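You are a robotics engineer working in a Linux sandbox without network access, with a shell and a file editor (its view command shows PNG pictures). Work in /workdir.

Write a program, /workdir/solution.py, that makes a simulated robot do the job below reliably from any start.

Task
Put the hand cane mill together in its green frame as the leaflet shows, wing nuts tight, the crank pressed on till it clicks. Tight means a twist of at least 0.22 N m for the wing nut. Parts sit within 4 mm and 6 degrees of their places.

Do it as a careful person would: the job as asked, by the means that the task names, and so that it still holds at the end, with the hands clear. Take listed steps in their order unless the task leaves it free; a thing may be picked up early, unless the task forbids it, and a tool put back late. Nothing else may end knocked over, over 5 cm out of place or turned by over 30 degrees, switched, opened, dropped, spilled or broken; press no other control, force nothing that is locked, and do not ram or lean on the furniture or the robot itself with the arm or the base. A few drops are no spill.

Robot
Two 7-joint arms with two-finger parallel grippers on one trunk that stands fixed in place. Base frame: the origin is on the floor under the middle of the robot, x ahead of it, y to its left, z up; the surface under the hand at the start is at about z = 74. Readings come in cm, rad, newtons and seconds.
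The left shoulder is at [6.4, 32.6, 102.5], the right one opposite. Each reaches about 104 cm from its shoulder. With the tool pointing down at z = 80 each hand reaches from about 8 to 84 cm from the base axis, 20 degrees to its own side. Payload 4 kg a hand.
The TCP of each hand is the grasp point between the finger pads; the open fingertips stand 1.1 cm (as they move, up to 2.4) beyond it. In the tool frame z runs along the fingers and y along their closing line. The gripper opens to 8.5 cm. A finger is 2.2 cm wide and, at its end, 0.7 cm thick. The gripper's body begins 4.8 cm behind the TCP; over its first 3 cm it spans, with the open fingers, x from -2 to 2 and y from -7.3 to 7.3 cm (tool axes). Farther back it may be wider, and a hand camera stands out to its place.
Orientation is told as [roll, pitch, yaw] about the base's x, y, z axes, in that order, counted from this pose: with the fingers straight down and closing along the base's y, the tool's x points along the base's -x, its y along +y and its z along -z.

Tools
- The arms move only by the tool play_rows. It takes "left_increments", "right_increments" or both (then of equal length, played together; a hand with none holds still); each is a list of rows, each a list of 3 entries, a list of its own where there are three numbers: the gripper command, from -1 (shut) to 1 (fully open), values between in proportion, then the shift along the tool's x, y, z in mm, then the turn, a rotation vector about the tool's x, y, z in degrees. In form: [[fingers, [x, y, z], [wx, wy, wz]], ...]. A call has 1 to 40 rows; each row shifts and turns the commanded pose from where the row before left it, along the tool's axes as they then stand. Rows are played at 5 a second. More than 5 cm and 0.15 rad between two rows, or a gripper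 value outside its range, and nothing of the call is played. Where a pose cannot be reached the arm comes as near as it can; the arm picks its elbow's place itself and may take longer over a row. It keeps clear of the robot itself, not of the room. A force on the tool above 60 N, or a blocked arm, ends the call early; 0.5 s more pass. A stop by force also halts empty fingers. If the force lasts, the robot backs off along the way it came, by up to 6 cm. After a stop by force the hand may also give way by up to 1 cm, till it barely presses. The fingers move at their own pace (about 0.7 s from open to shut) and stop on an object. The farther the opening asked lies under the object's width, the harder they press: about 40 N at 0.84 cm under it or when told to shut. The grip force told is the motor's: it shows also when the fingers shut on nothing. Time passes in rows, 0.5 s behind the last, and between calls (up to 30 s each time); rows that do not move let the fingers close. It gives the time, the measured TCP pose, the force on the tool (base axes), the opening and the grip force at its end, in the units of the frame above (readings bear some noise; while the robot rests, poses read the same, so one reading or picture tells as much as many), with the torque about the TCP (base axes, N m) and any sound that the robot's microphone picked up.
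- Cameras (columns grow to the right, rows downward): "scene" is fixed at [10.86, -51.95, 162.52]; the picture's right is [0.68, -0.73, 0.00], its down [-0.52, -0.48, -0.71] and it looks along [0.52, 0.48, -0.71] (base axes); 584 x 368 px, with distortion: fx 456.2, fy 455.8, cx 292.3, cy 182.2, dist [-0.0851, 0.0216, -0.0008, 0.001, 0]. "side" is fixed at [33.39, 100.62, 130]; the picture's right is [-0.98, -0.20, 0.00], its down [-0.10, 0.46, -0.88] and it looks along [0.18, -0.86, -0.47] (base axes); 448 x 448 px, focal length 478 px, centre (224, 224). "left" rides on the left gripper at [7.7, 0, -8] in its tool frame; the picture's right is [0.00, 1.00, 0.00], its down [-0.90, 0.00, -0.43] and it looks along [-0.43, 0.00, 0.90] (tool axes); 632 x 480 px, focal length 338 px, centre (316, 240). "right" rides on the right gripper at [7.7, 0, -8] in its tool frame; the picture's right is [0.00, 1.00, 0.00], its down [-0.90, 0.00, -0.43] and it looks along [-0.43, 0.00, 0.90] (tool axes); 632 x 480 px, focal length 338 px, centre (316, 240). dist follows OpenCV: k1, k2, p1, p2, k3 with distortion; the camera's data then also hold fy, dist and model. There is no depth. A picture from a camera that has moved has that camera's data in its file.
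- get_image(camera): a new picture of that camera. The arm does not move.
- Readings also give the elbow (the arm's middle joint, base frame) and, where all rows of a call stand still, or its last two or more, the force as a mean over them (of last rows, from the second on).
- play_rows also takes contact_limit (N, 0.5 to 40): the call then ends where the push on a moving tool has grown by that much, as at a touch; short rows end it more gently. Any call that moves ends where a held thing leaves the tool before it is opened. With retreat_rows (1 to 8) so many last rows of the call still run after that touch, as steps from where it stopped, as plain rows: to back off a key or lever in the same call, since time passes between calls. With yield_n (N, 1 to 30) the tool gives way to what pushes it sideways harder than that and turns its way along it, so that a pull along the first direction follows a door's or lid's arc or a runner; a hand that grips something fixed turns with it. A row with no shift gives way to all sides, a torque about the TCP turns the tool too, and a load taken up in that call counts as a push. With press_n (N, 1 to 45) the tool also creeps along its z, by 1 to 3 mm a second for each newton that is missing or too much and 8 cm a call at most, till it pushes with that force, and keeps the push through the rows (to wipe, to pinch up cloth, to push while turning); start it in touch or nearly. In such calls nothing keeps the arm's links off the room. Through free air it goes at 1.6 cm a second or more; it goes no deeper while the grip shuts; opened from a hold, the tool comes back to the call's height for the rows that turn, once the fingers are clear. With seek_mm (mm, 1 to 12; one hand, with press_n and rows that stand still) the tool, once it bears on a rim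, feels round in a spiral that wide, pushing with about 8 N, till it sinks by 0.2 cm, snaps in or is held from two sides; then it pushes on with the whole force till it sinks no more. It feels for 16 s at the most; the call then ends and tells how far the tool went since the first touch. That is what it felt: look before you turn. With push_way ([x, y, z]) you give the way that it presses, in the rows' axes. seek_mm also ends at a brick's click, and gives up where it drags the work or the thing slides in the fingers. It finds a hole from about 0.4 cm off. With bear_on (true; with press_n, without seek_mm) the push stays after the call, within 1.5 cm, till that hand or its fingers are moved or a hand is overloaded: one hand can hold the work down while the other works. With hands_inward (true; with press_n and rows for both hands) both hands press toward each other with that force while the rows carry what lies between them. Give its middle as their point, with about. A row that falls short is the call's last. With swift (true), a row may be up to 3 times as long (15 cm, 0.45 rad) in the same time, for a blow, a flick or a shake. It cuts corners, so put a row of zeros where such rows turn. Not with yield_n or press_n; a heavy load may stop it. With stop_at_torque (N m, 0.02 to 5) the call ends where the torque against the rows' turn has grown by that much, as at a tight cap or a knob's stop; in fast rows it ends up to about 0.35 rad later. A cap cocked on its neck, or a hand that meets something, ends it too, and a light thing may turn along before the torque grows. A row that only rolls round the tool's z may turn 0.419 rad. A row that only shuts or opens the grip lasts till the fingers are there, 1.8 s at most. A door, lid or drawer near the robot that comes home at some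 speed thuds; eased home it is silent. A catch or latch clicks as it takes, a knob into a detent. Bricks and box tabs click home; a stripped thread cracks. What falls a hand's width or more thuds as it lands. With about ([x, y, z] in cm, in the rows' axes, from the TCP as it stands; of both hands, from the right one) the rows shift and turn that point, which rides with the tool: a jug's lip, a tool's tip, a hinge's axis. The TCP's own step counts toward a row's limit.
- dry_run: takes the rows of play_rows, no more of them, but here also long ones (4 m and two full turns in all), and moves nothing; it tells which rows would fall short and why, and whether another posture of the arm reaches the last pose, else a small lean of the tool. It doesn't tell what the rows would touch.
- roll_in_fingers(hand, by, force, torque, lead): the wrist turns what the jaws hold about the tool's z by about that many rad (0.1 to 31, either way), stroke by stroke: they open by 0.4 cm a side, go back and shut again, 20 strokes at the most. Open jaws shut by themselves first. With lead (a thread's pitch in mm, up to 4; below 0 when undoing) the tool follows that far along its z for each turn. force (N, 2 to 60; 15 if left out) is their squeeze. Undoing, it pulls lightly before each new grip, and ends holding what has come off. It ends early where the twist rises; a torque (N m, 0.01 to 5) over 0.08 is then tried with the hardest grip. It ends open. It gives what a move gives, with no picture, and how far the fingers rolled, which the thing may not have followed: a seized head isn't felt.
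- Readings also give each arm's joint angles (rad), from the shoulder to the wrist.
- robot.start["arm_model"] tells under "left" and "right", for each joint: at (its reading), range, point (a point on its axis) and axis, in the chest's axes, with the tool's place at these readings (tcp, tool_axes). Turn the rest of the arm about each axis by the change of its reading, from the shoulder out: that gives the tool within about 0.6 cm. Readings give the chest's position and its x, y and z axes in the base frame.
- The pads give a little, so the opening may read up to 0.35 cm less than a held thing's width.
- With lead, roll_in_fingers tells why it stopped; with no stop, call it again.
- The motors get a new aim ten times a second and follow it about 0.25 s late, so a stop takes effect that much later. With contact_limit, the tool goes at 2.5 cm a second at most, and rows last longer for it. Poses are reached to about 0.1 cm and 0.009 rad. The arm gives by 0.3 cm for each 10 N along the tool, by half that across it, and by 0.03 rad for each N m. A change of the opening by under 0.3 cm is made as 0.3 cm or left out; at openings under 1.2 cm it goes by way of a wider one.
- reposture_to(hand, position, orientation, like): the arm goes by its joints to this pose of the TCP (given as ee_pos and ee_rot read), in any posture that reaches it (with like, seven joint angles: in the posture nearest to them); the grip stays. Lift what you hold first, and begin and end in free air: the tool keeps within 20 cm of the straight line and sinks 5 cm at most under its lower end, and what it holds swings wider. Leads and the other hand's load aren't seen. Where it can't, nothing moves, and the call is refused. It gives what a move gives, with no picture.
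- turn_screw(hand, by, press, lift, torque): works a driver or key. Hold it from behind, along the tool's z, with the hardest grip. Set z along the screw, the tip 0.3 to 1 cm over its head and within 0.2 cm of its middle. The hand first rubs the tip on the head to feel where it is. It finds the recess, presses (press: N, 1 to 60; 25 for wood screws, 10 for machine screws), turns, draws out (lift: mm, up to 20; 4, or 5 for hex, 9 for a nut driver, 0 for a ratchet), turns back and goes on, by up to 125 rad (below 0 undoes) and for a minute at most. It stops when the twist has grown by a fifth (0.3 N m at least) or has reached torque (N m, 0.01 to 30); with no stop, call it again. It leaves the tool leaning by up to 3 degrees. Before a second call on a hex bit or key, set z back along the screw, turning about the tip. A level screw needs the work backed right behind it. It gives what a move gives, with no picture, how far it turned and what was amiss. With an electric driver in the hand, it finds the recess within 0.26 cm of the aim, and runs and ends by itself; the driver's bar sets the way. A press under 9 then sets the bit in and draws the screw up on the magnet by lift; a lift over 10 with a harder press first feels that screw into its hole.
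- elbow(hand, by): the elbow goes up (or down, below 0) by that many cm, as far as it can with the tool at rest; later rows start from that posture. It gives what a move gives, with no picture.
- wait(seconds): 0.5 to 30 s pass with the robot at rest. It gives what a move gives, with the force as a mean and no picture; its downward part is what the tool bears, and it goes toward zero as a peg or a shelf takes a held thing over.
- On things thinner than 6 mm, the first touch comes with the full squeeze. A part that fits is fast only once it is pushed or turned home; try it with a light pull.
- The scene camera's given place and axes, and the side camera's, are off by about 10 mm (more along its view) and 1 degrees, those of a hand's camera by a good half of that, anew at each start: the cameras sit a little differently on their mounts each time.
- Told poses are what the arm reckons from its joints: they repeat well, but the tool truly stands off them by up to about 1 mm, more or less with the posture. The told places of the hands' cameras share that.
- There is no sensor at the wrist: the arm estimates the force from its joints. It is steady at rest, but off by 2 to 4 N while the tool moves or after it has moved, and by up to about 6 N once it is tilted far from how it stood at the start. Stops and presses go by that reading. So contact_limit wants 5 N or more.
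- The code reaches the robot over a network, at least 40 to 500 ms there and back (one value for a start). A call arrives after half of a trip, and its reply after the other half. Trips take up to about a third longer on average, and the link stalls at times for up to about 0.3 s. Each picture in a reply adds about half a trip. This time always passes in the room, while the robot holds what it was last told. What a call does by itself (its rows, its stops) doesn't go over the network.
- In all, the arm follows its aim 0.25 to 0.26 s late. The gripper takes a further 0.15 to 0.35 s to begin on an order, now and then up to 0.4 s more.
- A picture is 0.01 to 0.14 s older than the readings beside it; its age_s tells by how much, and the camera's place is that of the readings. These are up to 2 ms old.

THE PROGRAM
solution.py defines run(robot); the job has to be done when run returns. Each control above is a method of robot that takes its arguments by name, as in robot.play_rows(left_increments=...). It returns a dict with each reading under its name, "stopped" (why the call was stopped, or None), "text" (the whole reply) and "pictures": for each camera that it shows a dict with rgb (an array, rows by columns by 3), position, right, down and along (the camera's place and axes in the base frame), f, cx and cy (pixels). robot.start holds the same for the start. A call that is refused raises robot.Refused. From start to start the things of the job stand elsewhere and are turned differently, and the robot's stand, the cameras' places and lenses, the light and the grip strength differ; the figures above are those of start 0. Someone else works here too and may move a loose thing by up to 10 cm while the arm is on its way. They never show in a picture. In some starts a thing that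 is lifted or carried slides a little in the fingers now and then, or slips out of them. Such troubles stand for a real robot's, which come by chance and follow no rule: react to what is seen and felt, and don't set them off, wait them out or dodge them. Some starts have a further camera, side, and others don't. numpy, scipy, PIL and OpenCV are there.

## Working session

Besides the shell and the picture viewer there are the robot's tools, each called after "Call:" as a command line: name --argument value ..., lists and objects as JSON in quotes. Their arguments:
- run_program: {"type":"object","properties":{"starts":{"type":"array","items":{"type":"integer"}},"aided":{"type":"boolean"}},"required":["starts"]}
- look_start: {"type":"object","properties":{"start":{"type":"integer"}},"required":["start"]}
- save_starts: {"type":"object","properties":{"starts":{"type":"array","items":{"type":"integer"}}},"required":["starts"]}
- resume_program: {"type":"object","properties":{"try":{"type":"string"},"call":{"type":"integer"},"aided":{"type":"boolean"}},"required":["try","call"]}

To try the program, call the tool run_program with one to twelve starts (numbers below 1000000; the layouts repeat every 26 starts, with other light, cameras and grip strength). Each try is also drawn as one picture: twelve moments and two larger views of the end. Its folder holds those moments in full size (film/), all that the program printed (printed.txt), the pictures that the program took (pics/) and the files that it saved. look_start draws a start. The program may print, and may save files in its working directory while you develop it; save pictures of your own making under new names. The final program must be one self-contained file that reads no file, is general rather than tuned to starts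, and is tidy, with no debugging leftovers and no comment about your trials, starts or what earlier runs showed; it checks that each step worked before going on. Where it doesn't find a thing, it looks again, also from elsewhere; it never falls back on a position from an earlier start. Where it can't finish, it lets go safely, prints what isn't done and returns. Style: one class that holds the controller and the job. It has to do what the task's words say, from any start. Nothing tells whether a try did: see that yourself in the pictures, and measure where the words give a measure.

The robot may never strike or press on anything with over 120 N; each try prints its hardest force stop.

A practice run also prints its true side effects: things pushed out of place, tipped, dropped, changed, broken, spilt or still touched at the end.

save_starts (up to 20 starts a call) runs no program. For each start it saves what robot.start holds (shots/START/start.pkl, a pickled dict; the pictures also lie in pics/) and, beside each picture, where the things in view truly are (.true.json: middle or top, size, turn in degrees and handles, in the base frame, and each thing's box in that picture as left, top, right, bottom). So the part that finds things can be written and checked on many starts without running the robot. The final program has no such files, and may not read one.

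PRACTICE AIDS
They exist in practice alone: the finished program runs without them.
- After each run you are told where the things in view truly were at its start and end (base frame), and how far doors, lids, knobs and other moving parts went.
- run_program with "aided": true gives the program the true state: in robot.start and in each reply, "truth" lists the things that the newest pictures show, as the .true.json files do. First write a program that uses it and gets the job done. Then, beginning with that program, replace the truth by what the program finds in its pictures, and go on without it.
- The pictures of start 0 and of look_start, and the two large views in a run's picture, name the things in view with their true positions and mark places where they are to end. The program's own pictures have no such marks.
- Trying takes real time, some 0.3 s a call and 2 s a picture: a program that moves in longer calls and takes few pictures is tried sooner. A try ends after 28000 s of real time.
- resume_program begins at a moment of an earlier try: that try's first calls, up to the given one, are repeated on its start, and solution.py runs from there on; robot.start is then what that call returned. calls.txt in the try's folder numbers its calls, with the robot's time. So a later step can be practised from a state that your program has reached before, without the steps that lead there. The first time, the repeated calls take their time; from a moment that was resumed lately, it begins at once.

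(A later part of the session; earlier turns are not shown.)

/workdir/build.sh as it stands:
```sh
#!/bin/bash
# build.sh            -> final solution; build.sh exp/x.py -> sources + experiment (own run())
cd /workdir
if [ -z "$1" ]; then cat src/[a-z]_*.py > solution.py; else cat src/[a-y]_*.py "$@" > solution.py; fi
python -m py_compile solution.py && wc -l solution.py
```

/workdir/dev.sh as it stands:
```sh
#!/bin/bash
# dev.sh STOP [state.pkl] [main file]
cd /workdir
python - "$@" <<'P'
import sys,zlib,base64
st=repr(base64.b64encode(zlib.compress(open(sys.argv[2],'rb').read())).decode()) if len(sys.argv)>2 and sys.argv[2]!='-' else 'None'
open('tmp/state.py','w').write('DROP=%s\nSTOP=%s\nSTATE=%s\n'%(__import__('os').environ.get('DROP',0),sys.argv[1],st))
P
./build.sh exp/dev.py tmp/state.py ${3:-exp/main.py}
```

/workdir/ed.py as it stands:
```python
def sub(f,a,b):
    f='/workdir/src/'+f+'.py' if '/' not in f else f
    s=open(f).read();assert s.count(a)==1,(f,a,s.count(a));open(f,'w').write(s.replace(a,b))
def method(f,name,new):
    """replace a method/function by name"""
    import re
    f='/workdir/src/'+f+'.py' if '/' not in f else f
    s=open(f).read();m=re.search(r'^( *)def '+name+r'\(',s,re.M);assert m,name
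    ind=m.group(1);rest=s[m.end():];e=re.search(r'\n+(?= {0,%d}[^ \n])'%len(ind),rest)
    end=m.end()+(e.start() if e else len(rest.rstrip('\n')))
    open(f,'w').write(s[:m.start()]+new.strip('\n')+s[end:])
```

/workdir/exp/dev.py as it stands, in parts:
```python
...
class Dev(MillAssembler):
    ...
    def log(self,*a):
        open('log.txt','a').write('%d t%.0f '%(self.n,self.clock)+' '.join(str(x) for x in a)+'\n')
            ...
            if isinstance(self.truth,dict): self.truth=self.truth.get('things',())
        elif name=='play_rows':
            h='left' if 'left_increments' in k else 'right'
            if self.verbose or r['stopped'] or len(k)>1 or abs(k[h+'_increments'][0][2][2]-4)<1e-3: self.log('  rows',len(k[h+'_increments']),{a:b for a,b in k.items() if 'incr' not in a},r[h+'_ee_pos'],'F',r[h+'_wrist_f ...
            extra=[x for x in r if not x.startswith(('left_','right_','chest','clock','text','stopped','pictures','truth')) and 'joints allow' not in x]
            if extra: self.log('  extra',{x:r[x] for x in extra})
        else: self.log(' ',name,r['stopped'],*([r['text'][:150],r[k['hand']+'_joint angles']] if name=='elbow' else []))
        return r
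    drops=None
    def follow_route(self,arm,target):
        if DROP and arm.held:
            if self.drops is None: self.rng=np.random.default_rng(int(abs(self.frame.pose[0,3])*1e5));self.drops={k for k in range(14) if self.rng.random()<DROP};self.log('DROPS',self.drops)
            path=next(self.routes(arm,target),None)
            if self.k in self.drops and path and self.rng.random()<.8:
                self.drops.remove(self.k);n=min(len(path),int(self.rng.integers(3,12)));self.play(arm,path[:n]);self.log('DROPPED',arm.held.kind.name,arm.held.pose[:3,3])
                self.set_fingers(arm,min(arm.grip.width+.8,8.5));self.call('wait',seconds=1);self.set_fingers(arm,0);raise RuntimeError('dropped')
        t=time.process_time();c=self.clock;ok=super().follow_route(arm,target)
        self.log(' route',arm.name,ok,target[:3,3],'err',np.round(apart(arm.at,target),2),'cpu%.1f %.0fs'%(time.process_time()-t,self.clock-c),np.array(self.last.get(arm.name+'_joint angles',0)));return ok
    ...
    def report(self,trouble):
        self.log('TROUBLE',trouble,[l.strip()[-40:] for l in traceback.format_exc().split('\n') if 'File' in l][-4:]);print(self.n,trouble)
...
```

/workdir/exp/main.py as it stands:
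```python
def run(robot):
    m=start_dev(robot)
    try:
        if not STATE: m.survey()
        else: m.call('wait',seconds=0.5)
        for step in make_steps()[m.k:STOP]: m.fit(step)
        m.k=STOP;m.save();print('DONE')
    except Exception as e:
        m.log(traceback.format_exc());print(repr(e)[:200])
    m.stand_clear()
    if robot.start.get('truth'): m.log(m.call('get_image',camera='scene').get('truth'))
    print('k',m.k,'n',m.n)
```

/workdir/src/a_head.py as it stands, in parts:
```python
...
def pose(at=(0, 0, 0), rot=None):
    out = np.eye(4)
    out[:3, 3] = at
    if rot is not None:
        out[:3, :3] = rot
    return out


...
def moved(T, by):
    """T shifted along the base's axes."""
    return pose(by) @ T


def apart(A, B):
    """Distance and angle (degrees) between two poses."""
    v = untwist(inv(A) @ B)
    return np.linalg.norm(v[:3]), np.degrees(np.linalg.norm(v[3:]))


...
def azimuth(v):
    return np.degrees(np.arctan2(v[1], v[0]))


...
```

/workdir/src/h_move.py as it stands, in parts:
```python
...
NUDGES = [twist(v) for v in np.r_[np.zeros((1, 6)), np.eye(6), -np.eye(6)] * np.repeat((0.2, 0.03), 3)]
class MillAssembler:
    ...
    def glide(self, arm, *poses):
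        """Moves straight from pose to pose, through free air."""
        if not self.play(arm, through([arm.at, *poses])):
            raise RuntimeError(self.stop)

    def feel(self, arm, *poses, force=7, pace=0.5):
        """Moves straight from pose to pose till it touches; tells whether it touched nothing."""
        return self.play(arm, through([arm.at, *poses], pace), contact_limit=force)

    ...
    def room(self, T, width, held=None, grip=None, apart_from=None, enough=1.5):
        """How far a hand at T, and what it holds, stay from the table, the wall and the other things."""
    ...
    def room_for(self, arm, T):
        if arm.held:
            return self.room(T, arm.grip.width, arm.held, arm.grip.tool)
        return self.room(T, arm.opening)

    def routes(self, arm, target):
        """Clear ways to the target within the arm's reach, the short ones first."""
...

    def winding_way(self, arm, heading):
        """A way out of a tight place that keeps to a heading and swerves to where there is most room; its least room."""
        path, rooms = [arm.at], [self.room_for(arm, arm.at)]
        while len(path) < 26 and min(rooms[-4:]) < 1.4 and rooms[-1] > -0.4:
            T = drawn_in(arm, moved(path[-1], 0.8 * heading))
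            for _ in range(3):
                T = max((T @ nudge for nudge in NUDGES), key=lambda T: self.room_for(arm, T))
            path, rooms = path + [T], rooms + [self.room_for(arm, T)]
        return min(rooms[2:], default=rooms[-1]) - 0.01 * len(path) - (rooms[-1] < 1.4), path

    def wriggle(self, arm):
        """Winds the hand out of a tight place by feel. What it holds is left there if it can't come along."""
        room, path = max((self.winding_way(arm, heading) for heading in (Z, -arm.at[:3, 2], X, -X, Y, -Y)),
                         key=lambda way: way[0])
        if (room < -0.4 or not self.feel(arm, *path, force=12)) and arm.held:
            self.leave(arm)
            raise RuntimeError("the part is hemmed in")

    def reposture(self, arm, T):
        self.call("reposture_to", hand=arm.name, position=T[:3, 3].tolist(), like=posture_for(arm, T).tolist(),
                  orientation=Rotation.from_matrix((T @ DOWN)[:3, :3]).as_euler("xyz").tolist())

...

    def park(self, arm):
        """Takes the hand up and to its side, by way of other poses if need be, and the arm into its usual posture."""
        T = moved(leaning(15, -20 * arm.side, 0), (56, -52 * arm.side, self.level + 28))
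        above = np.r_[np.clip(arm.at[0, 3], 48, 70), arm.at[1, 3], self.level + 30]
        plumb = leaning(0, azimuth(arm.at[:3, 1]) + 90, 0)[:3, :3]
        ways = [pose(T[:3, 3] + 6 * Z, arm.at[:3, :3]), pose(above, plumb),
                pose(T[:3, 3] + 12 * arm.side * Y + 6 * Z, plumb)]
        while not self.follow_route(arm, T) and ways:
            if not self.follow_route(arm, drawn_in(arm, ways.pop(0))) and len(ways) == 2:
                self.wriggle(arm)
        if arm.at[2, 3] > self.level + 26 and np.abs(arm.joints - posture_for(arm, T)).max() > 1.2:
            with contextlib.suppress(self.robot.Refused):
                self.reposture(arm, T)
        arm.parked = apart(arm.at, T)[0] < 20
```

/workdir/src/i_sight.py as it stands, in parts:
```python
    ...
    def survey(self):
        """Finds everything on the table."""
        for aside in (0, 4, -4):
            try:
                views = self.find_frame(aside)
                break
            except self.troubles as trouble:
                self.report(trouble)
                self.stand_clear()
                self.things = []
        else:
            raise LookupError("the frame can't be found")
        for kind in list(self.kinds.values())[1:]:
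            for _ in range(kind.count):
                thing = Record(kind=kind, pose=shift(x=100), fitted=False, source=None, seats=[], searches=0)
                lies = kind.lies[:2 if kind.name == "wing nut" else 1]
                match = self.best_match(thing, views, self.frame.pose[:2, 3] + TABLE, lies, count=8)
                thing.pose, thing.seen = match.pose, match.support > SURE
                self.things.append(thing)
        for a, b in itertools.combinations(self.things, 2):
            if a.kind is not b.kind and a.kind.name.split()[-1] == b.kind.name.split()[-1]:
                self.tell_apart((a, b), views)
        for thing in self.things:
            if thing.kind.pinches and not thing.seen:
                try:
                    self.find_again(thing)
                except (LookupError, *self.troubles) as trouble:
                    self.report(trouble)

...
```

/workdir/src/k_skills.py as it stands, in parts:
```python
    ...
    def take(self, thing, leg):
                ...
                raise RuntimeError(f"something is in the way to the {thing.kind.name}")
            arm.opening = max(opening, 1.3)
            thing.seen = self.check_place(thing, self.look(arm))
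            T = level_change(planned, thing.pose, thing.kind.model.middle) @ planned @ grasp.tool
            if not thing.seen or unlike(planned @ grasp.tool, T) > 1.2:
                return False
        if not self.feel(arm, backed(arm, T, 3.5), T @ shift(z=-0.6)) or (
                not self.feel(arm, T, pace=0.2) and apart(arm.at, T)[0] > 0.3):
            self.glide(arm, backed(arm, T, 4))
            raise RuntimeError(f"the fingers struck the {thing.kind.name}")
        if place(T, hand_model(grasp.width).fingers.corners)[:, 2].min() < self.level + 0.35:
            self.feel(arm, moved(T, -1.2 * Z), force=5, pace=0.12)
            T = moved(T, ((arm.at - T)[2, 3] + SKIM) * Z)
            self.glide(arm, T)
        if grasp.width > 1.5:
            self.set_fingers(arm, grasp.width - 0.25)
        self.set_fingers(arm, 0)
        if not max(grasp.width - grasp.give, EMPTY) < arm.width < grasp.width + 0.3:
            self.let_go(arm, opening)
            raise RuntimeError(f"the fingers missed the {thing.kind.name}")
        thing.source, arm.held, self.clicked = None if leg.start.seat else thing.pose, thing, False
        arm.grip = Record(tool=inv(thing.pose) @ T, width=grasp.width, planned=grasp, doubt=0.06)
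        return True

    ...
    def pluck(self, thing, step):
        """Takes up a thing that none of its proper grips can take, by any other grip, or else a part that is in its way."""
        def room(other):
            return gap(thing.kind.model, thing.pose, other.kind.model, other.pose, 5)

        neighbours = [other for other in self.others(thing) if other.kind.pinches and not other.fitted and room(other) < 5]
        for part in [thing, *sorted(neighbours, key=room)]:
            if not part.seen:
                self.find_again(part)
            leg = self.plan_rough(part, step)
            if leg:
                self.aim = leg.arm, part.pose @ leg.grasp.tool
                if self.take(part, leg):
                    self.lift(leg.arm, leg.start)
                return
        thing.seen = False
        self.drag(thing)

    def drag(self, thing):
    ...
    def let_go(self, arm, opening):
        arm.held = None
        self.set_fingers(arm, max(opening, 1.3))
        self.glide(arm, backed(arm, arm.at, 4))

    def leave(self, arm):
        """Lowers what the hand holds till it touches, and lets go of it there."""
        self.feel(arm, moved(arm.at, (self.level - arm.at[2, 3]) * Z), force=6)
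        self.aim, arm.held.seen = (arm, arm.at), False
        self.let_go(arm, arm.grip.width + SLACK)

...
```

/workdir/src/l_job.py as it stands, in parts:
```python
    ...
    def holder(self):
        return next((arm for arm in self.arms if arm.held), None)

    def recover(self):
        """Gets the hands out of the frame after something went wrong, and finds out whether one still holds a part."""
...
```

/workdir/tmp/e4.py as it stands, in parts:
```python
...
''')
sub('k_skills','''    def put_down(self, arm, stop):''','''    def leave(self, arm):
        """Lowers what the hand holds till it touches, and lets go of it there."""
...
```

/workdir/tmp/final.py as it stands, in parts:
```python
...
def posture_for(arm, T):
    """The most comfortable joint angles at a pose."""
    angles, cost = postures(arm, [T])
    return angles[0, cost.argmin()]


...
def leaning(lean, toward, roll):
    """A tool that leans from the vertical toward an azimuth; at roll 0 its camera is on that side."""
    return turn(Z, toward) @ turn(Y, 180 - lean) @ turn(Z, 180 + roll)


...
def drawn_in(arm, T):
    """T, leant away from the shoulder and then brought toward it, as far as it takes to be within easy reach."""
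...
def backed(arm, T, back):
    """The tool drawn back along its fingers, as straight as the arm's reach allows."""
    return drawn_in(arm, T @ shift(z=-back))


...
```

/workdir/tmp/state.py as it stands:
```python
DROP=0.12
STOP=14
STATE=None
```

```bash
cd /workdir && cat > tmp/e5.py <<'E'
from ed import *
method('h_move','winding_way','''
    def winding_way(self, arm, heading):
        """A way out of a tight place that keeps to a heading and swerves to where there is most room."""
        path, rooms = [arm.at], [self.room_for(arm, arm.at)]
        while len(path) < 30 and min(rooms[-4:]) < 1.4 and rooms[-1] > -0.4:
            T = drawn_in(arm, moved(path[-1], 0.8 * heading))
            for _ in range(3):
                T = max((T @ nudge for nudge in NUDGES), key=lambda T: self.room_for(arm, T))
            path, rooms = path + [T], rooms + [self.room_for(arm, T)]
        return Record(path=path, room=min(rooms[2:], default=rooms[-1]) if rooms[-1] > 1 else -1)
''')
method('h_move','wriggle','''
    def wriggle(self, arm):
        """Winds the hand out of a tight place by feel. What it holds is left there if it can't come along."""
        way = max((self.winding_way(arm, heading) for heading in (Z, -arm.at[:3, 2], X, -X, Y, -Y)),
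                  key=lambda way: way.room - 0.01 * len(way.path))
        if not (way.room > -0.2 and self.feel(arm, *way.path, force=12)) and arm.held:
            self.leave(arm)
            raise RuntimeError("the part is hemmed in")
''')
method('h_move','park','''
    def park(self, arm):
        """Takes the hand up and to its side, by way of other poses if need be, and the arm into its usual posture."""
        T = moved(leaning(15, -20 * arm.side, 0), (56, -52 * arm.side, self.level + 28))
        if not any(self.routes(arm, T)) and not any(self.routes(arm, drawn_in(arm, moved(arm.at, 20 * Z)))):
            self.wriggle(arm)
        above = np.r_[np.clip(arm.at[0, 3], 48, 70), arm.at[1, 3], self.level + 30]
        plumb = leaning(0, azimuth(arm.at[:3, 1]) + 90, 0)[:3, :3]
        ways = [pose(T[:3, 3] + 6 * Z, arm.at[:3, :3]), pose(above, plumb),
                pose(T[:3, 3] + 12 * arm.side * Y + 6 * Z, plumb)]
        while not self.follow_route(arm, T) and ways:
            self.follow_route(arm, drawn_in(arm, ways.pop(0)))
        if arm.at[2, 3] > self.level + 26 and np.abs(arm.joints - posture_for(arm, T)).max() > 1.2:
            with contextlib.suppress(self.robot.Refused):
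                self.reposture(arm, T)
        arm.parked = apart(arm.at, T)[0] < 20
''')
method('l_job','stand_clear','''
    @contextlib.contextmanager
    def despite_trouble(self):
        try:
            yield
        except self.troubles as trouble:
            self.report(trouble)

    def stand_clear(self):
        """Puts down whatever is still held and takes both hands away."""
        for put_away in (lambda arm: self.recover(), self.set_aside, self.leave):
            if self.holder():
                with self.despite_trouble():
                    put_away(self.holder())
        for arm in sorted(self.arms, key=lambda arm: arm.parked):
            with self.despite_trouble():
                self.park(arm)
''')
sub('k_skills','''            self.glide(arm, backed(arm, T, 4))
            raise RuntimeError(f"the fingers struck''','''            thing.seen = False
            self.glide(arm, backed(arm, T, 4))
            raise RuntimeError(f"the fingers struck''')
sub('k_skills','''            self.let_go(arm, opening)
            raise RuntimeError(f"the fingers missed''','''            thing.seen = False
            self.let_go(arm, opening)
            raise RuntimeError(f"the fingers missed''')
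sub('/workdir/exp/dev.py','''            if self.k in self.drops and path and self.rng.random()<.8:
                self.drops.remove(self.k);n=min(len(path),int(self.rng.integers(3,12)));''','''            late=DROP>=.15
            if self.k in self.drops and path and (self.inserting if late else self.rng.random()<.8):
                self.drops.remove(self.k);n=max(1,len(path)-int(self.rng.integers(1,8))) if late else min(len(path),int(self.rng.integers(3,12)));''')
sub('/workdir/exp/dev.py','''    drops=None
''','''    drops=None;inserting=False
    def insert(self,arm,stop):
        self.inserting=True
        try: super().insert(arm,stop)
        finally: self.inserting=False
    def wriggle(self,arm):
        T=arm.at;self.log('WRIGGLE',arm.name,bool(arm.held),'room %.2f'%self.room_for(arm,T))
        try: super().wriggle(arm)
        finally: self.log(' wriggled',(arm.at-T)[:3,3],'room %.2f'%self.room_for(arm,arm.at))
''')
E
python tmp/e5.py; cat > tmp/slips.py <<'E'
import glob,re
for f in sorted(glob.glob('runs/0[34]*/log.txt')):
    L=open(f).read().split('\n')
    fr=[l for l in L if ' CAL right' in l]
    for i,l in enumerate(L):
        if '  rows' in l and 'left the tool' in l:
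            nm=[x for x in L[:i] if ' PLAN ' in x][-1].split('PLAN ')[1][:14]
            print(f[5:17],nm,re.sub(r' F .*stopped','',l.split('rows')[1])[:70])
E
python tmp/slips.py | tail -70
```

```text
030_start0/l wing nut right  1 {} [55.15, -28.12, 76.52] in row 1 (right hand): the held thing lef
031_start16/ wing nut right  40 {} [59.2, -26.05, 87.65] in row 4 (right hand): the held thing lef
031_start2/l tall block rig  29 {} [36.95, -17.83, 94.56] in row 5 (right hand): the held thing le
031_start23/ short block le  20 {} [53.66, -13.19, 99.03] in row 7 (left hand): the held thing lef
033_start23/ none wing nut  8 {} [45.72, -17.65, 78.5] in row 1 (right hand): the held thing left
034_start33/ juice pan left  20 {} [70.3, 38.95, 92.23] in row 5 (left hand): the held thing left 
034_start33/ short roller l  20 {} [63.41, 38.61, 97.63] in row 6 (left hand): the held thing left
034_start33/ tall block lef  17 {} [49.37, 21.22, 94.59] in row 5 (left hand): the held thing left
034_start33/ tall block rig  11 {'contact_limit': 20} [62.97, -22.51, 82.23] in row 1 (right hand)
034_start33/ gear guard rig  11 {} [69.7, -40.3, 107.31] in row 7 (right hand): the held thing lef
034_start42/ wing nut right  19 {} [46.62, -26.7, 94.44] in row 5 (right hand): the held thing lef
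034_start42/ wing nut right  12 {} [61.82, -16.47, 97.61] in row 12 (right hand): the held thing l
034_start49/ pulp strainer   9 {} [68.46, 49.53, 78.83] in row 9 (left hand): the held thing left 
034_start49/ pulp strainer   5 {'contact_limit': 25} [72.93, 47.02, 79.82] in row 5 (left hand): t
034_start49/ short roller l  17 {} [60.26, 37.68, 86.33] in row 3 (left hand): the held thing left
034_start49/ feed chute rig  10 {'contact_limit': 20} [76.49, -32.11, 79.79] in row 3 (right hand)
035_start28/ short block ri  20 {} [54.4, -25.8, 97.72] in row 14 (right hand): the held thing lef
035_start39/ tall block rig  40 {} [45.39, 13.34, 98.89] in row 16 (right hand): the held thing le
038_start65/ gear guard rig  40 {} [82.09, -38.72, 108.82] in row 10 (right hand): the held thing 
038_start67/ wing nut right  1 {} [43.89, -30.71, 76.36] in row 1 (right hand): the held thing lef
038_start70/ none wing nut  1 {} [83.42, -22.47, 76.59] in row 1 (right hand): the held thing lef
038_start74/ short block ri  37 {} [49.51, -28.68, 97.26] in row 14 (right hand): the held thing l
038_start74/ short block ri  40 {} [33.84, -15.05, 82.17] in row 13 (right hand): the held thing l
038_start74/ wing nut right  3 {'contact_limit': 7} [43.24, 12.83, 76.93] in row 3 (right hand): t
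041_start104 pulp strainer   40 {} [68.09, 54.65, 80.52] in row 1 (left hand): the held thing left
041_start104 top bridge lef  16 {} [51.24, -10.28, 93.98] in row 6 (left hand): the held thing lef
041_start104 wing nut left   11 {} [55.06, -4.73, 89.3] in row 6 (left hand): the held thing left 
041_start104 feed chute rig  21 {} [70.09, -11.55, 97.13] in row 7 (right hand): the held thing le
041_start107 short roller l  5 {'contact_limit': 25} [60.15, 15.73, 80.83] in row 5 (left hand): t
041_start107 feed chute rig  24 {} [76.32, -24.06, 100.77] in row 10 (right hand): the held thing 
041_start114 tall block rig  5 {'contact_limit': 25} [75.67, -13.75, 82.19] in row 5 (right hand):
041_start114 tall block lef  10 {} [68.81, -3.89, 90.96] in row 6 (left hand): the held thing left
041_start114 wing nut right  21 {} [58.9, -37.37, 81.53] in row 4 (right hand): the held thing lef
041_start120 tall block rig  19 {} [46.4, -49.08, 96.97] in row 5 (right hand): the held thing lef
041_start120 gear guard rig  40 {} [41.53, -49.89, 106.23] in row 7 (right hand): the held thing l
041_start120 gear guard rig  15 {} [42.99, -55.63, 79.9] in row 12 (right hand): the held thing le
041_start120 top bridge rig  40 {} [69.03, -35.53, 95.47] in row 6 (right hand): the held thing le
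041_start121 pulp strainer   5 {'contact_limit': 25} [68.74, 39.04, 79.9] in row 5 (left hand): th
041_start121 short block ri  19 {} [45.65, -38.26, 97.65] in row 8 (right hand): the held thing le
041_start121 short block ri  21 {} [36.89, -40.68, 82.06] in row 19 (right hand): the held thing l
041_start121 top bridge rig  29 {} [69.0, -22.98, 97.79] in row 8 (right hand): the held thing lef
041_start121 wing nut right  40 {} [37.55, -23.06, 81.46] in row 37 (right hand): the held thing l
041_start121 feed chute rig  40 {} [57.0, -22.74, 100.3] in row 13 (right hand): the held thing le
```

```bash
cd /workdir && DROP=0.16 ./dev.sh 14 - && ps aux --sort=-%cpu | head -3 | cut -c1-150
```

```text
1983 solution.py
USER       PID %CPU %MEM    VSZ   RSS TTY      STAT START   TIME COMMAND
root     23771  0.7  0.0      0     0 ?        I    03:35   0:01 [kworker/0:0-cgroup_pidlist_destroy]
```

Call:
run_program --starts '[139,156,157,158,159,160,161,162,163,164]'

```text
start 139: the program ran to its end; ended at 627 s after 263 calls; force stops 0; side effects: none; picture: runs/043_start139/film.png
truly, at the start (base frame, cm): juice pan middle [69.3, 18.3, 75.6], turned 94.0 degrees; pulp strainer middle [76.4, 39.0, 75.4], turned 134.0 degrees; short roller middle [51.7, 23.5, 77.6], turned 150.0 degrees; long roller middle [43.9, 26.4, 77.6], turned 150.0 degrees; tall bearing block middle [63.5, -17.4, 76.3], turned -137.0 degrees; short bearing block middle [46.9, -33.3, 75.6], turned -108.0 degrees; tall bearing block middle [69.5, -28.1, 76.3], turned -34.0 degrees; short bearing block middle [79.1, -47.5, 75.6], turned -136.0 degrees; gear guard middle [71.3, -41.5, 79.5], turned -21.0 degrees; top bridge middle [76.4, -6.2, 75.3], turned 89.0 degrees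; feed chute middle [89.9, -31.6, 75.0], turned -105.0 degrees; wing nut middle [47.0, -7.4, 74.6], turned 176.0 degrees; wing nut middle [59.1, -50.5, 74.6], turned 107.0 degrees; mill crank middle [57.6, -30.9, 75.2], turned -30.0 degrees; roller rest middle [47.7, 24.9, 75.9], turned -120.0 degrees
truly, at the end (base frame, cm): juice pan middle [62.7, 0.1, 76.6], turned 90.0 degrees; pulp strainer middle [62.6, 0.3, 78.6], turned 90.0 degrees; short roller middle [64.0, 0.8, 82.5], turned -180.0 degrees; long roller middle [43.9, 26.4, 77.6], turned 150.0 degrees; tall bearing block middle [60.1, 0.8, 78.4], turned -50.0 degrees; short bearing block middle [46.9, -33.3, 75.6], turned -108.0 degrees; tall bearing block middle [69.5, -28.1, 76.3], turned -34.0 degrees; short bearing block middle [79.1, -47.5, 75.6], turned -136.0 degrees; gear guard middle [71.3, -41.5, 79.5], turned -21.0 degrees; top bridge middle [76.4, -6.2, 75.3], turned 89.0 degrees; feed chute middle [89.9, -31.6, 75.0], turned -105.0 degrees; wing nut middle [47.0, -7.4, 74.6], turned 176.0 degrees; wing nut middle [59.1, -50.5, 74.6], turned 107.0 degrees; mill crank middle [57.6, -30.9, 75.2], turned -30.0 degrees; roller rest middle [47.7, 24.9, 75.9], turned -120.0 degrees
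135 dropped
149 no grip takes the tall block
159 no grip takes the tall block
169 no grip takes the tall block
179 no grip takes the tall block
189 no grip takes the tall block
199 no grip takes the tall block
209 no grip takes the tall block
219 no grip takes the tall block
229 no grip takes the tall block
239 no grip takes the tall block
249 no grip takes the tall block
259 no grip takes the tall block
LookupError("the tall block isn't in its place")
k 3 n 263

start 156: the program ran to its end; ended at 1422 s after 774 calls; force stops 0; side effects: none; picture: runs/043_start156/film.png
truly, at the start (base frame, cm): juice pan middle [69.0, 30.2, 75.6], turned -62.0 degrees; pulp strainer middle [63.7, 50.7, 75.4], turned -47.0 degrees; short roller middle [53.0, 31.6, 77.6], turned -157.0 degrees; long roller middle [46.0, 27.1, 77.6], turned -157.0 degrees; tall bearing block middle [44.8, 4.9, 76.3], turned -50.0 degrees; short bearing block middle [51.4, 2.9, 75.6], turned -178.0 degrees; tall bearing block middle [68.4, -9.4, 76.3], turned -86.0 degrees; short bearing block middle [77.4, -39.2, 75.6], turned 34.0 degrees; gear guard middle [83.6, -30.3, 79.5], turned -138.0 degrees; top bridge middle [50.4, -11.4, 75.3], turned 53.0 degrees; feed chute middle [87.4, -20.9, 75.0], turned 174.0 degrees; wing nut middle [68.8, -36.8, 74.6], turned -76.0 degrees; wing nut middle [55.9, -27.5, 74.6], turned 33.0 degrees; mill crank middle [72.0, -28.1, 75.2], turned 1.0 degrees; roller rest middle [49.4, 29.2, 75.9], turned -67.0 degrees
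truly, at the end (base frame, cm): juice pan middle [62.8, 10.0, 76.6], turned -89.0 degrees; pulp strainer middle [62.8, 9.9, 78.6], turned 90.0 degrees; short roller middle [64.0, 10.8, 82.5], turned -180.0 degrees; long roller middle [64.0, 9.5, 87.1], turned 180.0 degrees; tall bearing block middle [64.0, 15.7, 84.8], turned -90.0 degrees; short bearing block middle [64.0, 15.6, 88.8], turned 90.0 degrees; tall bearing block middle [64.0, 4.5, 84.8], turned -90.0 degrees; short bearing block middle [64.0, 4.4, 88.8], turned 90.0 degrees; gear guard middle [64.0, 19.1, 84.7], turned -90.0 degrees; top bridge middle [64.0, 10.0, 91.8], turned -90.0 degrees; feed chute middle [58.3, 10.0, 85.0], turned -90.0 degrees; wing nut middle [62.1, 4.4, 92.3], turned -36.0 degrees; wing nut middle [65.9, 15.6, 92.3], turned 137.0 degrees; mill crank middle [64.1, -2.0, 82.9], turned 0.0 degrees; roller rest middle [49.5, 29.2, 75.9], turned -67.0 degrees
183 dropped
219 dropped
503 stopped in row 23 (right hand): the held thing left the tool
726 stopped in row 5 (right hand): the held thing left the tool
DONE
k 14 n 774

start 157: the program ran to its end; ended at 1180 s after 584 calls; force stops 0; side effects: none; picture: runs/043_start157/film.png
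truly, at the start (base frame, cm): juice pan middle [71.9, 27.0, 75.6], turned -82.0 degrees; pulp strainer middle [68.1, 41.8, 75.4], turned 3.0 degrees; short roller middle [58.6, 22.8, 77.6], turned -163.0 degrees; long roller middle [51.1, 19.1, 77.6], turned -163.0 degrees; tall bearing block middle [50.9, -50.6, 76.3], turned 76.0 degrees; short bearing block middle [55.3, -16.9, 75.6], turned 37.0 degrees; tall bearing block middle [50.0, -3.6, 76.3], turned 103.0 degrees; short bearing block middle [49.4, -16.9, 75.6], turned -109.0 degrees; gear guard middle [79.1, -46.1, 79.5], turned 135.0 degrees; top bridge middle [88.0, -22.6, 75.3], turned 165.0 degrees; feed chute middle [57.5, -25.8, 75.0], turned -24.0 degrees; wing nut middle [41.1, -8.5, 74.6], turned -21.0 degrees; wing nut middle [67.7, -16.6, 74.6], turned 115.0 degrees; mill crank middle [61.2, -41.2, 75.2], turned -5.0 degrees; roller rest middle [54.8, 20.8, 75.9], turned -73.0 degrees
truly, at the end (base frame, cm): juice pan middle [62.7, -0.1, 76.6], turned -90.0 degrees; pulp strainer middle [62.8, 0.0, 78.6], turned -90.0 degrees; short roller middle [64.0, 0.8, 82.5], turned 180.0 degrees; long roller middle [64.0, -0.4, 87.1], turned 180.0 degrees; tall bearing block middle [64.0, -5.5, 84.8], turned 90.0 degrees; short bearing block middle [64.0, 5.7, 88.8], turned -90.0 degrees; tall bearing block middle [64.0, 5.7, 84.8], turned -90.0 degrees; short bearing block middle [64.0, -5.5, 88.8], turned -90.0 degrees; gear guard middle [64.0, 9.1, 84.7], turned -90.0 degrees; top bridge middle [64.0, 0.1, 91.8], turned -90.0 degrees; feed chute middle [58.2, 0.0, 85.0], turned -90.0 degrees; wing nut middle [62.1, -5.6, 92.3], turned -43.0 degrees; wing nut middle [65.9, 5.6, 92.3], turned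 137.0 degrees; mill crank middle [64.2, -11.9, 82.9], turned 0.0 degrees; roller rest middle [54.8, 20.8, 75.9], turned -74.0 degrees
DONE
k 14 n 584

start 158: the program ran to its end; ended at 1240 s after 671 calls; force stops 0; side effects: none; picture: runs/043_start158/film.png
truly, at the start (base frame, cm): juice pan middle [72.0, 13.2, 75.6], turned 81.0 degrees; pulp strainer middle [73.7, 28.7, 75.4], turned -69.0 degrees; short roller middle [58.9, 26.8, 77.6], turned -170.0 degrees; long roller middle [51.1, 24.0, 77.6], turned -170.0 degrees; tall bearing block middle [36.5, -17.0, 76.3], turned -152.0 degrees; short bearing block middle [42.5, -45.4, 75.6], turned -50.0 degrees; tall bearing block middle [54.7, -42.2, 76.3], turned -32.0 degrees; short bearing block middle [45.4, -11.0, 75.6], turned 47.0 degrees; gear guard middle [75.1, -16.2, 79.5], turned 103.0 degrees; top bridge middle [38.9, -27.3, 75.3], turned 22.0 degrees; feed chute middle [88.6, -48.6, 75.0], turned -99.0 degrees; wing nut middle [53.1, -8.7, 74.6], turned -103.0 degrees; wing nut middle [59.1, -28.5, 74.6], turned 96.0 degrees; mill crank middle [68.2, -38.8, 75.2], turned 2.0 degrees; roller rest middle [55.0, 25.3, 75.9], turned -80.0 degrees
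truly, at the end (base frame, cm): juice pan middle [62.9, -5.0, 76.6], turned 90.0 degrees; pulp strainer middle [62.8, -5.1, 78.6], turned -90.0 degrees; short roller middle [64.0, -4.2, 82.5], turned 0.0 degrees; long roller middle [64.0, -5.4, 87.1], turned -180.0 degrees; tall bearing block middle [64.0, 0.7, 84.8], turned 90.0 degrees; short bearing block middle [64.0, -10.5, 88.8], turned -90.0 degrees; tall bearing block middle [64.0, -10.5, 84.8], turned -90.0 degrees; short bearing block middle [64.0, 0.7, 88.8], turned -90.0 degrees; gear guard middle [64.0, 4.0, 84.7], turned -90.0 degrees; top bridge middle [64.1, -5.0, 91.8], turned 90.0 degrees; feed chute middle [58.3, -5.0, 85.0], turned -90.0 degrees; wing nut middle [65.9, 0.6, 92.3], turned 136.0 degrees; wing nut middle [62.1, -10.6, 92.3], turned -34.0 degrees; mill crank middle [64.3, -16.9, 82.9], turned 0.0 degrees; roller rest middle [55.1, 25.3, 75.9], turned -80.0 degrees
83 dropped
246 dropped
DONE
k 14 n 671

start 159: the program ran to its end; ended at 1400 s after 634 calls; force stops 0; side effects: none; picture: runs/043_start159/film.png
truly, at the start (base frame, cm): juice pan middle [75.3, 14.8, 75.6], turned 147.0 degrees; pulp strainer middle [66.4, 36.7, 75.4], turned -83.0 degrees; short roller middle [50.5, 20.0, 77.6], turned 153.0 degrees; long roller middle [42.6, 22.6, 77.6], turned 153.0 degrees; tall bearing block middle [48.4, 5.5, 76.3], turned 81.0 degrees; short bearing block middle [42.4, -15.9, 75.6], turned -123.0 degrees; tall bearing block middle [77.2, -12.9, 76.3], turned 70.0 degrees; short bearing block middle [62.2, -22.5, 75.6], turned 107.0 degrees; gear guard middle [78.5, -38.1, 79.5], turned -129.0 degrees; top bridge middle [69.0, -27.5, 75.3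], turned -90.0 degrees; feed chute middle [78.9, -24.9, 75.0], turned -89.0 degrees; wing nut middle [58.3, -27.9, 74.6], turned 104.0 degrees; wing nut middle [52.6, -14.6, 74.6], turned -57.0 degrees; mill crank middle [60.9, -41.5, 75.2], turned -2.0 degrees; roller rest middle [46.5, 21.2, 75.9], turned -117.0 degrees
truly, at the end (base frame, cm): juice pan middle [62.8, 0.1, 76.6], turned 91.0 degrees; pulp strainer middle [62.8, 0.0, 78.6], turned 90.0 degrees; short roller middle [64.0, 0.8, 82.5], turned -180.0 degrees; long roller middle [64.0, -0.4, 87.1], turned 180.0 degrees; tall bearing block middle [64.0, 5.7, 84.8], turned -90.0 degrees; short bearing block middle [64.0, -5.5, 88.8], turned -90.0 degrees; tall bearing block middle [64.0, -5.5, 84.8], turned 90.0 degrees; short bearing block middle [64.0, 5.7, 88.8], turned 90.0 degrees; gear guard middle [63.9, 9.0, 84.7], turned -90.0 degrees; top bridge middle [64.0, 0.0, 91.8], turned -90.0 degrees; feed chute middle [58.3, 0.0, 85.0], turned -90.0 degrees; wing nut middle [62.1, -5.6, 92.3], turned -40.0 degrees; wing nut middle [65.9, 5.6, 92.3], turned 135.0 degrees; mill crank middle [64.1, -11.9, 82.9], turned 1.0 degrees; roller rest middle [46.5, 21.2, 75.9], turned -117.0 degrees
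250 dropped
DONE
k 14 n 634

start 160: the program ran to its end; ended at 1244 s after 704 calls; force stops 0; side effects: none; picture: runs/043_start160/film.png
truly, at the start (base frame, cm): juice pan middle [73.2, 18.7, 75.6], turned -87.0 degrees; pulp strainer middle [71.6, 33.7, 75.4], turned 27.0 degrees; short roller middle [51.4, 24.1, 77.6], turned 149.0 degrees; long roller middle [43.7, 27.1, 77.6], turned 149.0 degrees; tall bearing block middle [56.0, -23.1, 76.3], turned -40.0 degrees; short bearing block middle [45.4, -7.4, 75.6], turned -173.0 degrees; tall bearing block middle [59.9, -15.9, 76.3], turned 57.0 degrees; short bearing block middle [50.8, -31.0, 75.6], turned 55.0 degrees; gear guard middle [65.2, -39.2, 79.5], turned 29.0 degrees; top bridge middle [76.0, -22.8, 75.3], turned -92.0 degrees; feed chute middle [91.6, -34.3, 75.0], turned 120.0 degrees; wing nut middle [61.9, -26.4, 74.6], turned 147.0 degrees; wing nut middle [64.8, -17.1, 74.6], turned -71.0 degrees; mill crank middle [76.7, -40.4, 75.2], turned -17.0 degrees; roller rest middle [47.4, 25.6, 75.9], turned -121.0 degrees
truly, at the end (base frame, cm): juice pan middle [62.8, 0.0, 76.6], turned -89.0 degrees; pulp strainer middle [62.8, -0.1, 78.6], turned -90.0 degrees; short roller middle [64.0, 0.9, 82.5], turned -180.0 degrees; long roller middle [64.0, -0.4, 87.1], turned 180.0 degrees; tall bearing block middle [64.0, -5.5, 84.8], turned -90.0 degrees; short bearing block middle [64.0, 5.7, 88.8], turned -90.0 degrees; tall bearing block middle [64.0, 5.7, 84.8], turned -90.0 degrees; short bearing block middle [64.0, -5.5, 88.8], turned 90.0 degrees; gear guard middle [64.1, 9.1, 84.7], turned -90.0 degrees; top bridge middle [63.9, 0.0, 91.8], turned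 -90.0 degrees; feed chute middle [58.2, 0.0, 85.0], turned -90.0 degrees; wing nut middle [62.1, -5.6, 92.3], turned -61.0 degrees; wing nut middle [65.9, 5.6, 92.3], turned 135.0 degrees; mill crank middle [64.0, -11.9, 82.9], turned 179.0 degrees; roller rest middle [47.3, 25.9, 75.9], turned -121.0 degrees
116 dropped
294 dropped
DONE
k 14 n 704

start 161: the program ran to its end; ended at 1016 s after 321 calls; force stops 0; side effects: none; picture: runs/043_start161/film.png
truly, at the start (base frame, cm): juice pan middle [76.4, 14.6, 75.6], turned 8.0 degrees; pulp strainer middle [77.7, 35.7, 75.4], turned 85.0 degrees; short roller middle [50.7, 27.9, 77.6], turned -157.0 degrees; long roller middle [43.7, 23.4, 77.6], turned -157.0 degrees; tall bearing block middle [54.7, -37.2, 76.3], turned -55.0 degrees; short bearing block middle [55.5, -13.2, 75.6], turned 122.0 degrees; tall bearing block middle [49.3, -10.3, 76.3], turned -131.0 degrees; short bearing block middle [46.7, -26.6, 75.6], turned 95.0 degrees; gear guard middle [70.3, -50.3, 79.5], turned 167.0 degrees; top bridge middle [71.3, -18.2, 75.3], turned -168.0 degrees; feed chute middle [83.9, -45.9, 75.0], turned -110.0 degrees; wing nut middle [52.1, -0.5, 74.6], turned 138.0 degrees; wing nut middle [34.2, -29.5, 74.6], turned 102.0 degrees; mill crank middle [56.4, -28.0, 75.2], turned -14.0 degrees; roller rest middle [47.2, 25.5, 75.9], turned -67.0 degrees
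truly, at the end (base frame, cm): juice pan middle [62.9, -0.1, 76.6], turned -90.0 degrees; pulp strainer middle [62.9, 0.0, 78.6], turned 90.0 degrees; short roller middle [64.0, 0.8, 82.5], turned 180.0 degrees; long roller middle [43.8, 23.4, 77.6], turned -157.0 degrees; tall bearing block middle [54.7, -37.2, 76.3], turned -55.0 degrees; short bearing block middle [55.5, -13.2, 75.6], turned 122.0 degrees; tall bearing block middle [22.2, 7.3, 75.5], turned -56.0 degrees; short bearing block middle [46.7, -26.6, 75.6], turned 95.0 degrees; gear guard middle [70.3, -50.3, 79.5], turned 167.0 degrees; top bridge middle [71.3, -18.2, 75.3], turned -168.0 degrees; feed chute middle [83.9, -45.9, 75.0], turned -110.0 degrees; wing nut middle [52.1, -0.5, 74.6], turned 138.0 degrees; wing nut middle [34.2, -29.5, 74.6], turned 102.0 degrees; mill crank middle [56.4, -28.0, 75.2], turned -14.0 degrees; roller rest middle [47.2, 25.5, 75.9], turned -67.0 degrees
136 dropped
LookupError("the tall block can't be found")
k 3 n 321

start 162: the program ran to its end; ended at 2960 s after 1608 calls; force stops 0; side effects: cm tall was dropped, not set down; cm chute was dropped, not set down; cm tall was dropped, not set down; picture: runs/043_start162/film.png
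truly, at the start (base frame, cm): juice pan middle [71.5, 30.7, 75.6], turned 53.0 degrees; pulp strainer middle [69.7, 52.2, 75.4], turned -114.0 degrees; short roller middle [57.1, 40.0, 77.6], turned 178.0 degrees; long roller middle [48.9, 38.9, 77.6], turned 178.0 degrees; tall bearing block middle [49.1, 11.4, 76.3], turned -43.0 degrees; short bearing block middle [63.1, -5.9, 75.6], turned 145.0 degrees; tall bearing block middle [49.8, -0.4, 76.3], turned 151.0 degrees; short bearing block middle [70.3, -34.3, 75.6], turned 179.0 degrees; gear guard middle [45.1, -18.1, 79.5], turned -2.0 degrees; top bridge middle [89.2, -34.7, 75.3], turned -18.0 degrees; feed chute middle [77.7, 3.4, 75.0], turned 95.0 degrees; wing nut middle [75.9, -17.7, 74.6], turned 24.0 degrees; wing nut middle [44.0, -30.4, 74.6], turned 97.0 degrees; mill crank middle [66.1, -18.8, 75.2], turned -10.0 degrees; roller rest middle [53.0, 39.4, 75.9], turned -92.0 degrees
truly, at the end (base frame, cm): juice pan middle [62.9, 10.1, 76.6], turned 90.0 degrees; pulp strainer middle [63.0, 10.0, 78.6], turned -90.0 degrees; short roller middle [64.0, 10.8, 82.5], turned 180.0 degrees; long roller middle [64.0, 9.4, 87.1], turned -180.0 degrees; tall bearing block middle [64.0, 15.6, 84.8], turned 90.0 degrees; short bearing block middle [64.0, 15.6, 88.8], turned 90.0 degrees; tall bearing block middle [64.0, 4.3, 84.8], turned -90.0 degrees; short bearing block middle [64.0, 4.4, 88.8], turned 91.0 degrees; gear guard middle [64.1, 19.0, 84.7], turned -90.0 degrees; top bridge middle [64.1, 10.1, 91.8], turned 90.0 degrees; feed chute middle [55.5, -29.1, 75.0], turned 30.0 degrees; wing nut middle [62.1, 4.4, 92.3], turned 126.0 degrees; mill crank middle [66.5, -21.7, 75.2], turned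 13.0 degrees; roller rest middle [53.0, 39.4, 75.9], turned -92.0 degrees
106 dropped
133 dropped
219 dropped
687 dropped
LookupError("the feed chute isn't in its place")
k 12 n 1608

start 163: the program ran to its end; ended at 1519 s after 854 calls; force stops 0; side effects: none; picture: runs/043_start163/film.png
truly, at the start (base frame, cm): juice pan middle [76.5, 37.5, 75.6], turned 78.0 degrees; pulp strainer middle [40.7, 41.1, 75.4], turned -169.0 degrees; short roller middle [63.4, 38.7, 77.6], turned -175.0 degrees; long roller middle [55.3, 36.6, 77.6], turned -175.0 degrees; tall bearing block middle [62.5, -22.2, 76.3], turned 51.0 degrees; short bearing block middle [41.6, -30.1, 75.6], turned 144.0 degrees; tall bearing block middle [49.4, 21.3, 76.3], turned -149.0 degrees; short bearing block middle [64.8, -32.9, 75.6], turned 37.0 degrees; gear guard middle [70.6, -41.8, 79.5], turned 123.0 degrees; top bridge middle [76.3, -0.5, 75.3], turned 55.0 degrees; feed chute middle [48.0, -4.7, 75.0], turned 2.0 degrees; wing nut middle [63.1, -8.8, 74.6], turned 120.0 degrees; wing nut middle [87.4, -22.7, 74.6], turned 73.0 degrees; mill crank middle [73.6, -22.8, 75.2], turned -20.0 degrees; roller rest middle [59.3, 37.6, 75.9], turned -85.0 degrees
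truly, at the end (base frame, cm): juice pan middle [62.8, 10.1, 76.6], turned 90.0 degrees; pulp strainer middle [62.7, 9.9, 78.6], turned 90.0 degrees; short roller middle [64.0, 10.8, 82.5], turned -180.0 degrees; long roller middle [64.0, 9.5, 87.1], turned 180.0 degrees; tall bearing block middle [64.0, 4.5, 84.8], turned -90.0 degrees; short bearing block middle [64.0, 4.5, 88.8], turned -90.0 degrees; tall bearing block middle [64.0, 15.7, 84.8], turned -90.0 degrees; short bearing block middle [64.0, 15.6, 88.8], turned 90.0 degrees; gear guard middle [64.1, 19.0, 84.7], turned -90.0 degrees; top bridge middle [63.9, 9.9, 91.8], turned 90.0 degrees; feed chute middle [58.3, 10.0, 85.0], turned -90.0 degrees; wing nut middle [65.9, 15.6, 92.3], turned 137.0 degrees; wing nut middle [62.1, 4.4, 92.3], turned -46.0 degrees; mill crank middle [64.0, -2.0, 82.9], turned 1.0 degrees; roller rest middle [59.3, 37.6, 75.9], turned -85.0 degrees
133 dropped
193 the part doesn't come up
375 the gear guard doesn't go in
408 the gear guard doesn't go in
457 dropped
647 the wing nut isn't seen in the fingers
673 the fingers missed the wing nut
DONE
k 14 n 854

start 164: the program ran to its end; ended at 1699 s after 844 calls; force stops 0; side effects: none; picture: runs/043_start164/film.png
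truly, at the start (base frame, cm): juice pan middle [71.2, 17.3, 75.6], turned 139.0 degrees; pulp strainer middle [73.8, 39.1, 75.4], turned 139.0 degrees; short roller middle [50.3, 18.8, 77.6], turned 151.0 degrees; long roller middle [42.4, 21.5, 77.6], turned 151.0 degrees; tall bearing block middle [56.1, -14.8, 76.3], turned 176.0 degrees; short bearing block middle [63.6, -54.4, 75.6], turned 166.0 degrees; tall bearing block middle [49.8, 5.3, 76.3], turned -114.0 degrees; short bearing block middle [51.0, -20.2, 75.6], turned 167.0 degrees; gear guard middle [77.3, -40.8, 79.5], turned 118.0 degrees; top bridge middle [61.5, -26.0, 75.3], turned 159.0 degrees; feed chute middle [76.8, -9.9, 75.0], turned 90.0 degrees; wing nut middle [79.1, 1.6, 74.6], turned -134.0 degrees; wing nut middle [37.2, -19.5, 74.6], turned -98.0 degrees; mill crank middle [54.4, -39.1, 75.2], turned 25.0 degrees; roller rest middle [46.2, 20.1, 75.9], turned -119.0 degrees
truly, at the end (base frame, cm): juice pan middle [62.8, 0.1, 76.6], turned -90.0 degrees; pulp strainer middle [62.9, 0.0, 78.6], turned 90.0 degrees; short roller middle [64.0, 0.8, 82.5], turned 180.0 degrees; long roller middle [64.0, -0.5, 87.1], turned -180.0 degrees; tall bearing block middle [64.0, -5.5, 84.8], turned 90.0 degrees; short bearing block middle [64.0, -5.5, 88.8], turned -90.0 degrees; tall bearing block middle [64.0, 5.7, 84.8], turned 90.0 degrees; short bearing block middle [64.0, 5.7, 88.8], turned 90.0 degrees; gear guard middle [64.1, 9.1, 84.7], turned -90.0 degrees; top bridge middle [64.1, 0.0, 91.8], turned 90.0 degrees; feed chute middle [58.3, 0.0, 85.0], turned -90.0 degrees; wing nut middle [65.9, 5.6, 92.3], turned -47.0 degrees; wing nut middle [62.1, -5.6, 92.3], turned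 -36.0 degrees; mill crank middle [64.3, -12.0, 82.9], turned 0.0 degrees; roller rest middle [46.3, 20.1, 75.9], turned -119.0 degrees
229 stopped in row 5 (right hand): the held thing left the tool
399 dropped
562 stopped in row 29 (right hand): the held thing left the tool
589 stopped in row 24 (right hand): the held thing left the tool
616 stopped in row 19 (right hand): the held thing left the tool
DONE
k 14 n 844
```

```bash
cd /workdir; grep -c . runs/043_start162/log.txt; grep -nE "DROPPED|TROUBLE|WRIGGLE|wriggled|FIND|ROUGH|ASIDE|PLAN|SITS" runs/043_start162/log.txt | awk -F: '$1>560' | cut -c1-150 | head -90
```

```text
1348
631:670 t1176 SITS wing nut True q0.64 L288 [-0.   -0.01  0.01] [-0.    0.01  0.05]
633:670 t1176 PLAN feed chute left  w0.2 lean16@4 cam4 -> lean15@180 cam180 [58.37  9.97 83.93] cpu1.2
644:682 t1199 PLAN feed chute left held w0.2 lean15@4 cam4 -> lean15@180 cam180 [58.37  9.97 83.93] cpu0.3
645:684 t1210 DROPPED feed chute [55.3   9.85 89.44]
648:687 t1214 TROUBLE dropped ['File "solution.py", line 1864, in insert', 'File "solution.py", line 1616, in insert', 'File "solution.py", line 1000,
652:689 t1218 FIND feed chute
658:699 t1236 PLAN none feed chute
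659:699 t1236 ROUGH ('left', 5.92, array([ 0.13, -0.07, -0.99]), array([-0.48, -0.88, -0.  ])) cpu0.6
667:709 t1280 ASIDE
671:714 t1294 FIND feed chute
676:723 t1307 PLAN none feed chute
677:723 t1307 ROUGH ('right', 5.92, array([ 0., -0., -1.]), array([ 0.88, -0.47,  0.  ])) cpu0.3
686:735 t1329 ASIDE
690:740 t1345 FIND feed chute
695:749 t1359 PLAN none feed chute
696:749 t1359 ROUGH ('right', 5.92, array([ 0.,  0., -1.]), array([-1.  ,  0.02, -0.  ])) cpu0.1
704:759 t1379 ASIDE
708:764 t1391 FIND feed chute
713:773 t1405 PLAN none feed chute
714:773 t1405 ROUGH ('right', 5.92, array([ 0.01,  0.  , -1.  ]), array([-1.  ,  0.01, -0.01])) cpu0.1
722:783 t1425 ASIDE
726:788 t1437 FIND feed chute
731:797 t1451 PLAN none feed chute
732:797 t1451 ROUGH ('right', 5.92, array([ 0., -0., -1.]), array([-0.99, -0.13, -0.  ])) cpu0.2
740:807 t1470 ASIDE
744:812 t1481 FIND feed chute
749:821 t1496 PLAN none feed chute
750:821 t1496 ROUGH ('right', 5.92, array([ 0.01, -0.  , -1.  ]), array([-1.  , -0.03, -0.01])) cpu0.1
758:831 t1515 ASIDE
762:836 t1527 FIND feed chute
767:845 t1541 PLAN none feed chute
768:845 t1541 ROUGH ('right', 5.92, array([ 0., -0., -1.]), array([-1.  , -0.05, -0.  ])) cpu0.1
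776:855 t1560 ASIDE
780:860 t1572 FIND feed chute
785:869 t1587 PLAN none feed chute
786:869 t1587 ROUGH ('right', 5.92, array([ 0., -0., -1.]), array([-1.  ,  0.05, -0.  ])) cpu0.1
794:879 t1606 ASIDE
798:884 t1618 FIND feed chute
803:893 t1633 PLAN none feed chute
804:893 t1633 ROUGH ('right', 5.92, array([ 0., -0., -1.]), array([-1.,  0., -0.])) cpu0.1
812:903 t1652 ASIDE
816:908 t1663 FIND feed chute
821:917 t1678 PLAN none feed chute
822:917 t1678 ROUGH ('right', 5.92, array([ 0.01, -0.  , -1.  ]), array([-1.  ,  0.  , -0.01])) cpu0.1
830:927 t1698 ASIDE
834:932 t1710 FIND feed chute
839:941 t1724 PLAN none feed chute
840:941 t1724 ROUGH ('right', 5.92, array([ 0.,  0., -1.]), array([-1.  ,  0.04, -0.  ])) cpu0.1
848:951 t1743 ASIDE
852:956 t1754 FIND feed chute
857:965 t1769 PLAN none feed chute
858:965 t1769 ROUGH ('right', 5.92, array([ 0.,  0., -1.]), array([-1.  ,  0.04, -0.  ])) cpu0.1
866:975 t1788 ASIDE
870:980 t1800 FIND feed chute
875:989 t1815 PLAN none feed chute
876:989 t1815 ROUGH ('right', 5.92, array([ 0.,  0., -1.]), array([ 1.  , -0.07,  0.  ])) cpu0.1
884:999 t1829 ASIDE
888:1004 t1846 FIND feed chute
893:1013 t1861 PLAN none feed chute
894:1013 t1861 ROUGH ('right', 5.92, array([ 0.,  0., -1.]), array([1., 0., 0.])) cpu0.1
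902:1023 t1875 ASIDE
906:1028 t1891 FIND feed chute
911:1037 t1905 PLAN none feed chute
912:1037 t1905 ROUGH ('right', 5.92, array([ 0., -0., -1.]), array([-0.86, -0.5 , -0.  ])) cpu0.1
920:1047 t1924 ASIDE
924:1052 t1935 FIND feed chute
929:1061 t1949 PLAN none feed chute
930:1061 t1949 ROUGH ('right', 5.92, array([ 0.01, -0.01, -1.  ]), array([-0.88, -0.47, -0.  ])) cpu0.1
938:1071 t1968 ASIDE
942:1076 t1980 FIND feed chute
947:1085 t1994 PLAN none feed chute
948:1085 t1994 ROUGH ('right', 5.92, array([ 0.01, -0.01, -1.  ]), array([-0.89, -0.46, -0.  ])) cpu0.1
956:1095 t2013 ASIDE
960:1100 t2024 FIND feed chute
965:1109 t2038 PLAN none feed chute
966:1109 t2038 ROUGH ('right', 5.92, array([ 0., -0., -1.]), array([-0.88, -0.48, -0.  ])) cpu0.1
974:1119 t2057 ASIDE
978:1124 t2068 FIND feed chute
983:1133 t2082 PLAN none feed chute
984:1133 t2082 ROUGH ('right', 5.92, array([ 0., -0., -1.]), array([-0.84, -0.54, -0.  ])) cpu0.1
992:1143 t2102 ASIDE
996:1148 t2114 FIND feed chute
1001:1157 t2127 PLAN none feed chute
1002:1157 t2127 ROUGH ('right', 5.92, array([ 0.  , -0.01, -1.  ]), array([-0.86, -0.5 , -0.  ])) cpu0.1
1010:1167 t2146 ASIDE
1014:1172 t2158 FIND feed chute
1019:1181 t2172 PLAN none feed chute
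1020:1181 t2172 ROUGH ('right', 5.92, array([ 0.01, -0.01, -1.  ]), array([-0.9 , -0.43, -0.  ])) cpu0.1
1028:1191 t2190 ASIDE
1032:1196 t2202 FIND feed chute
```

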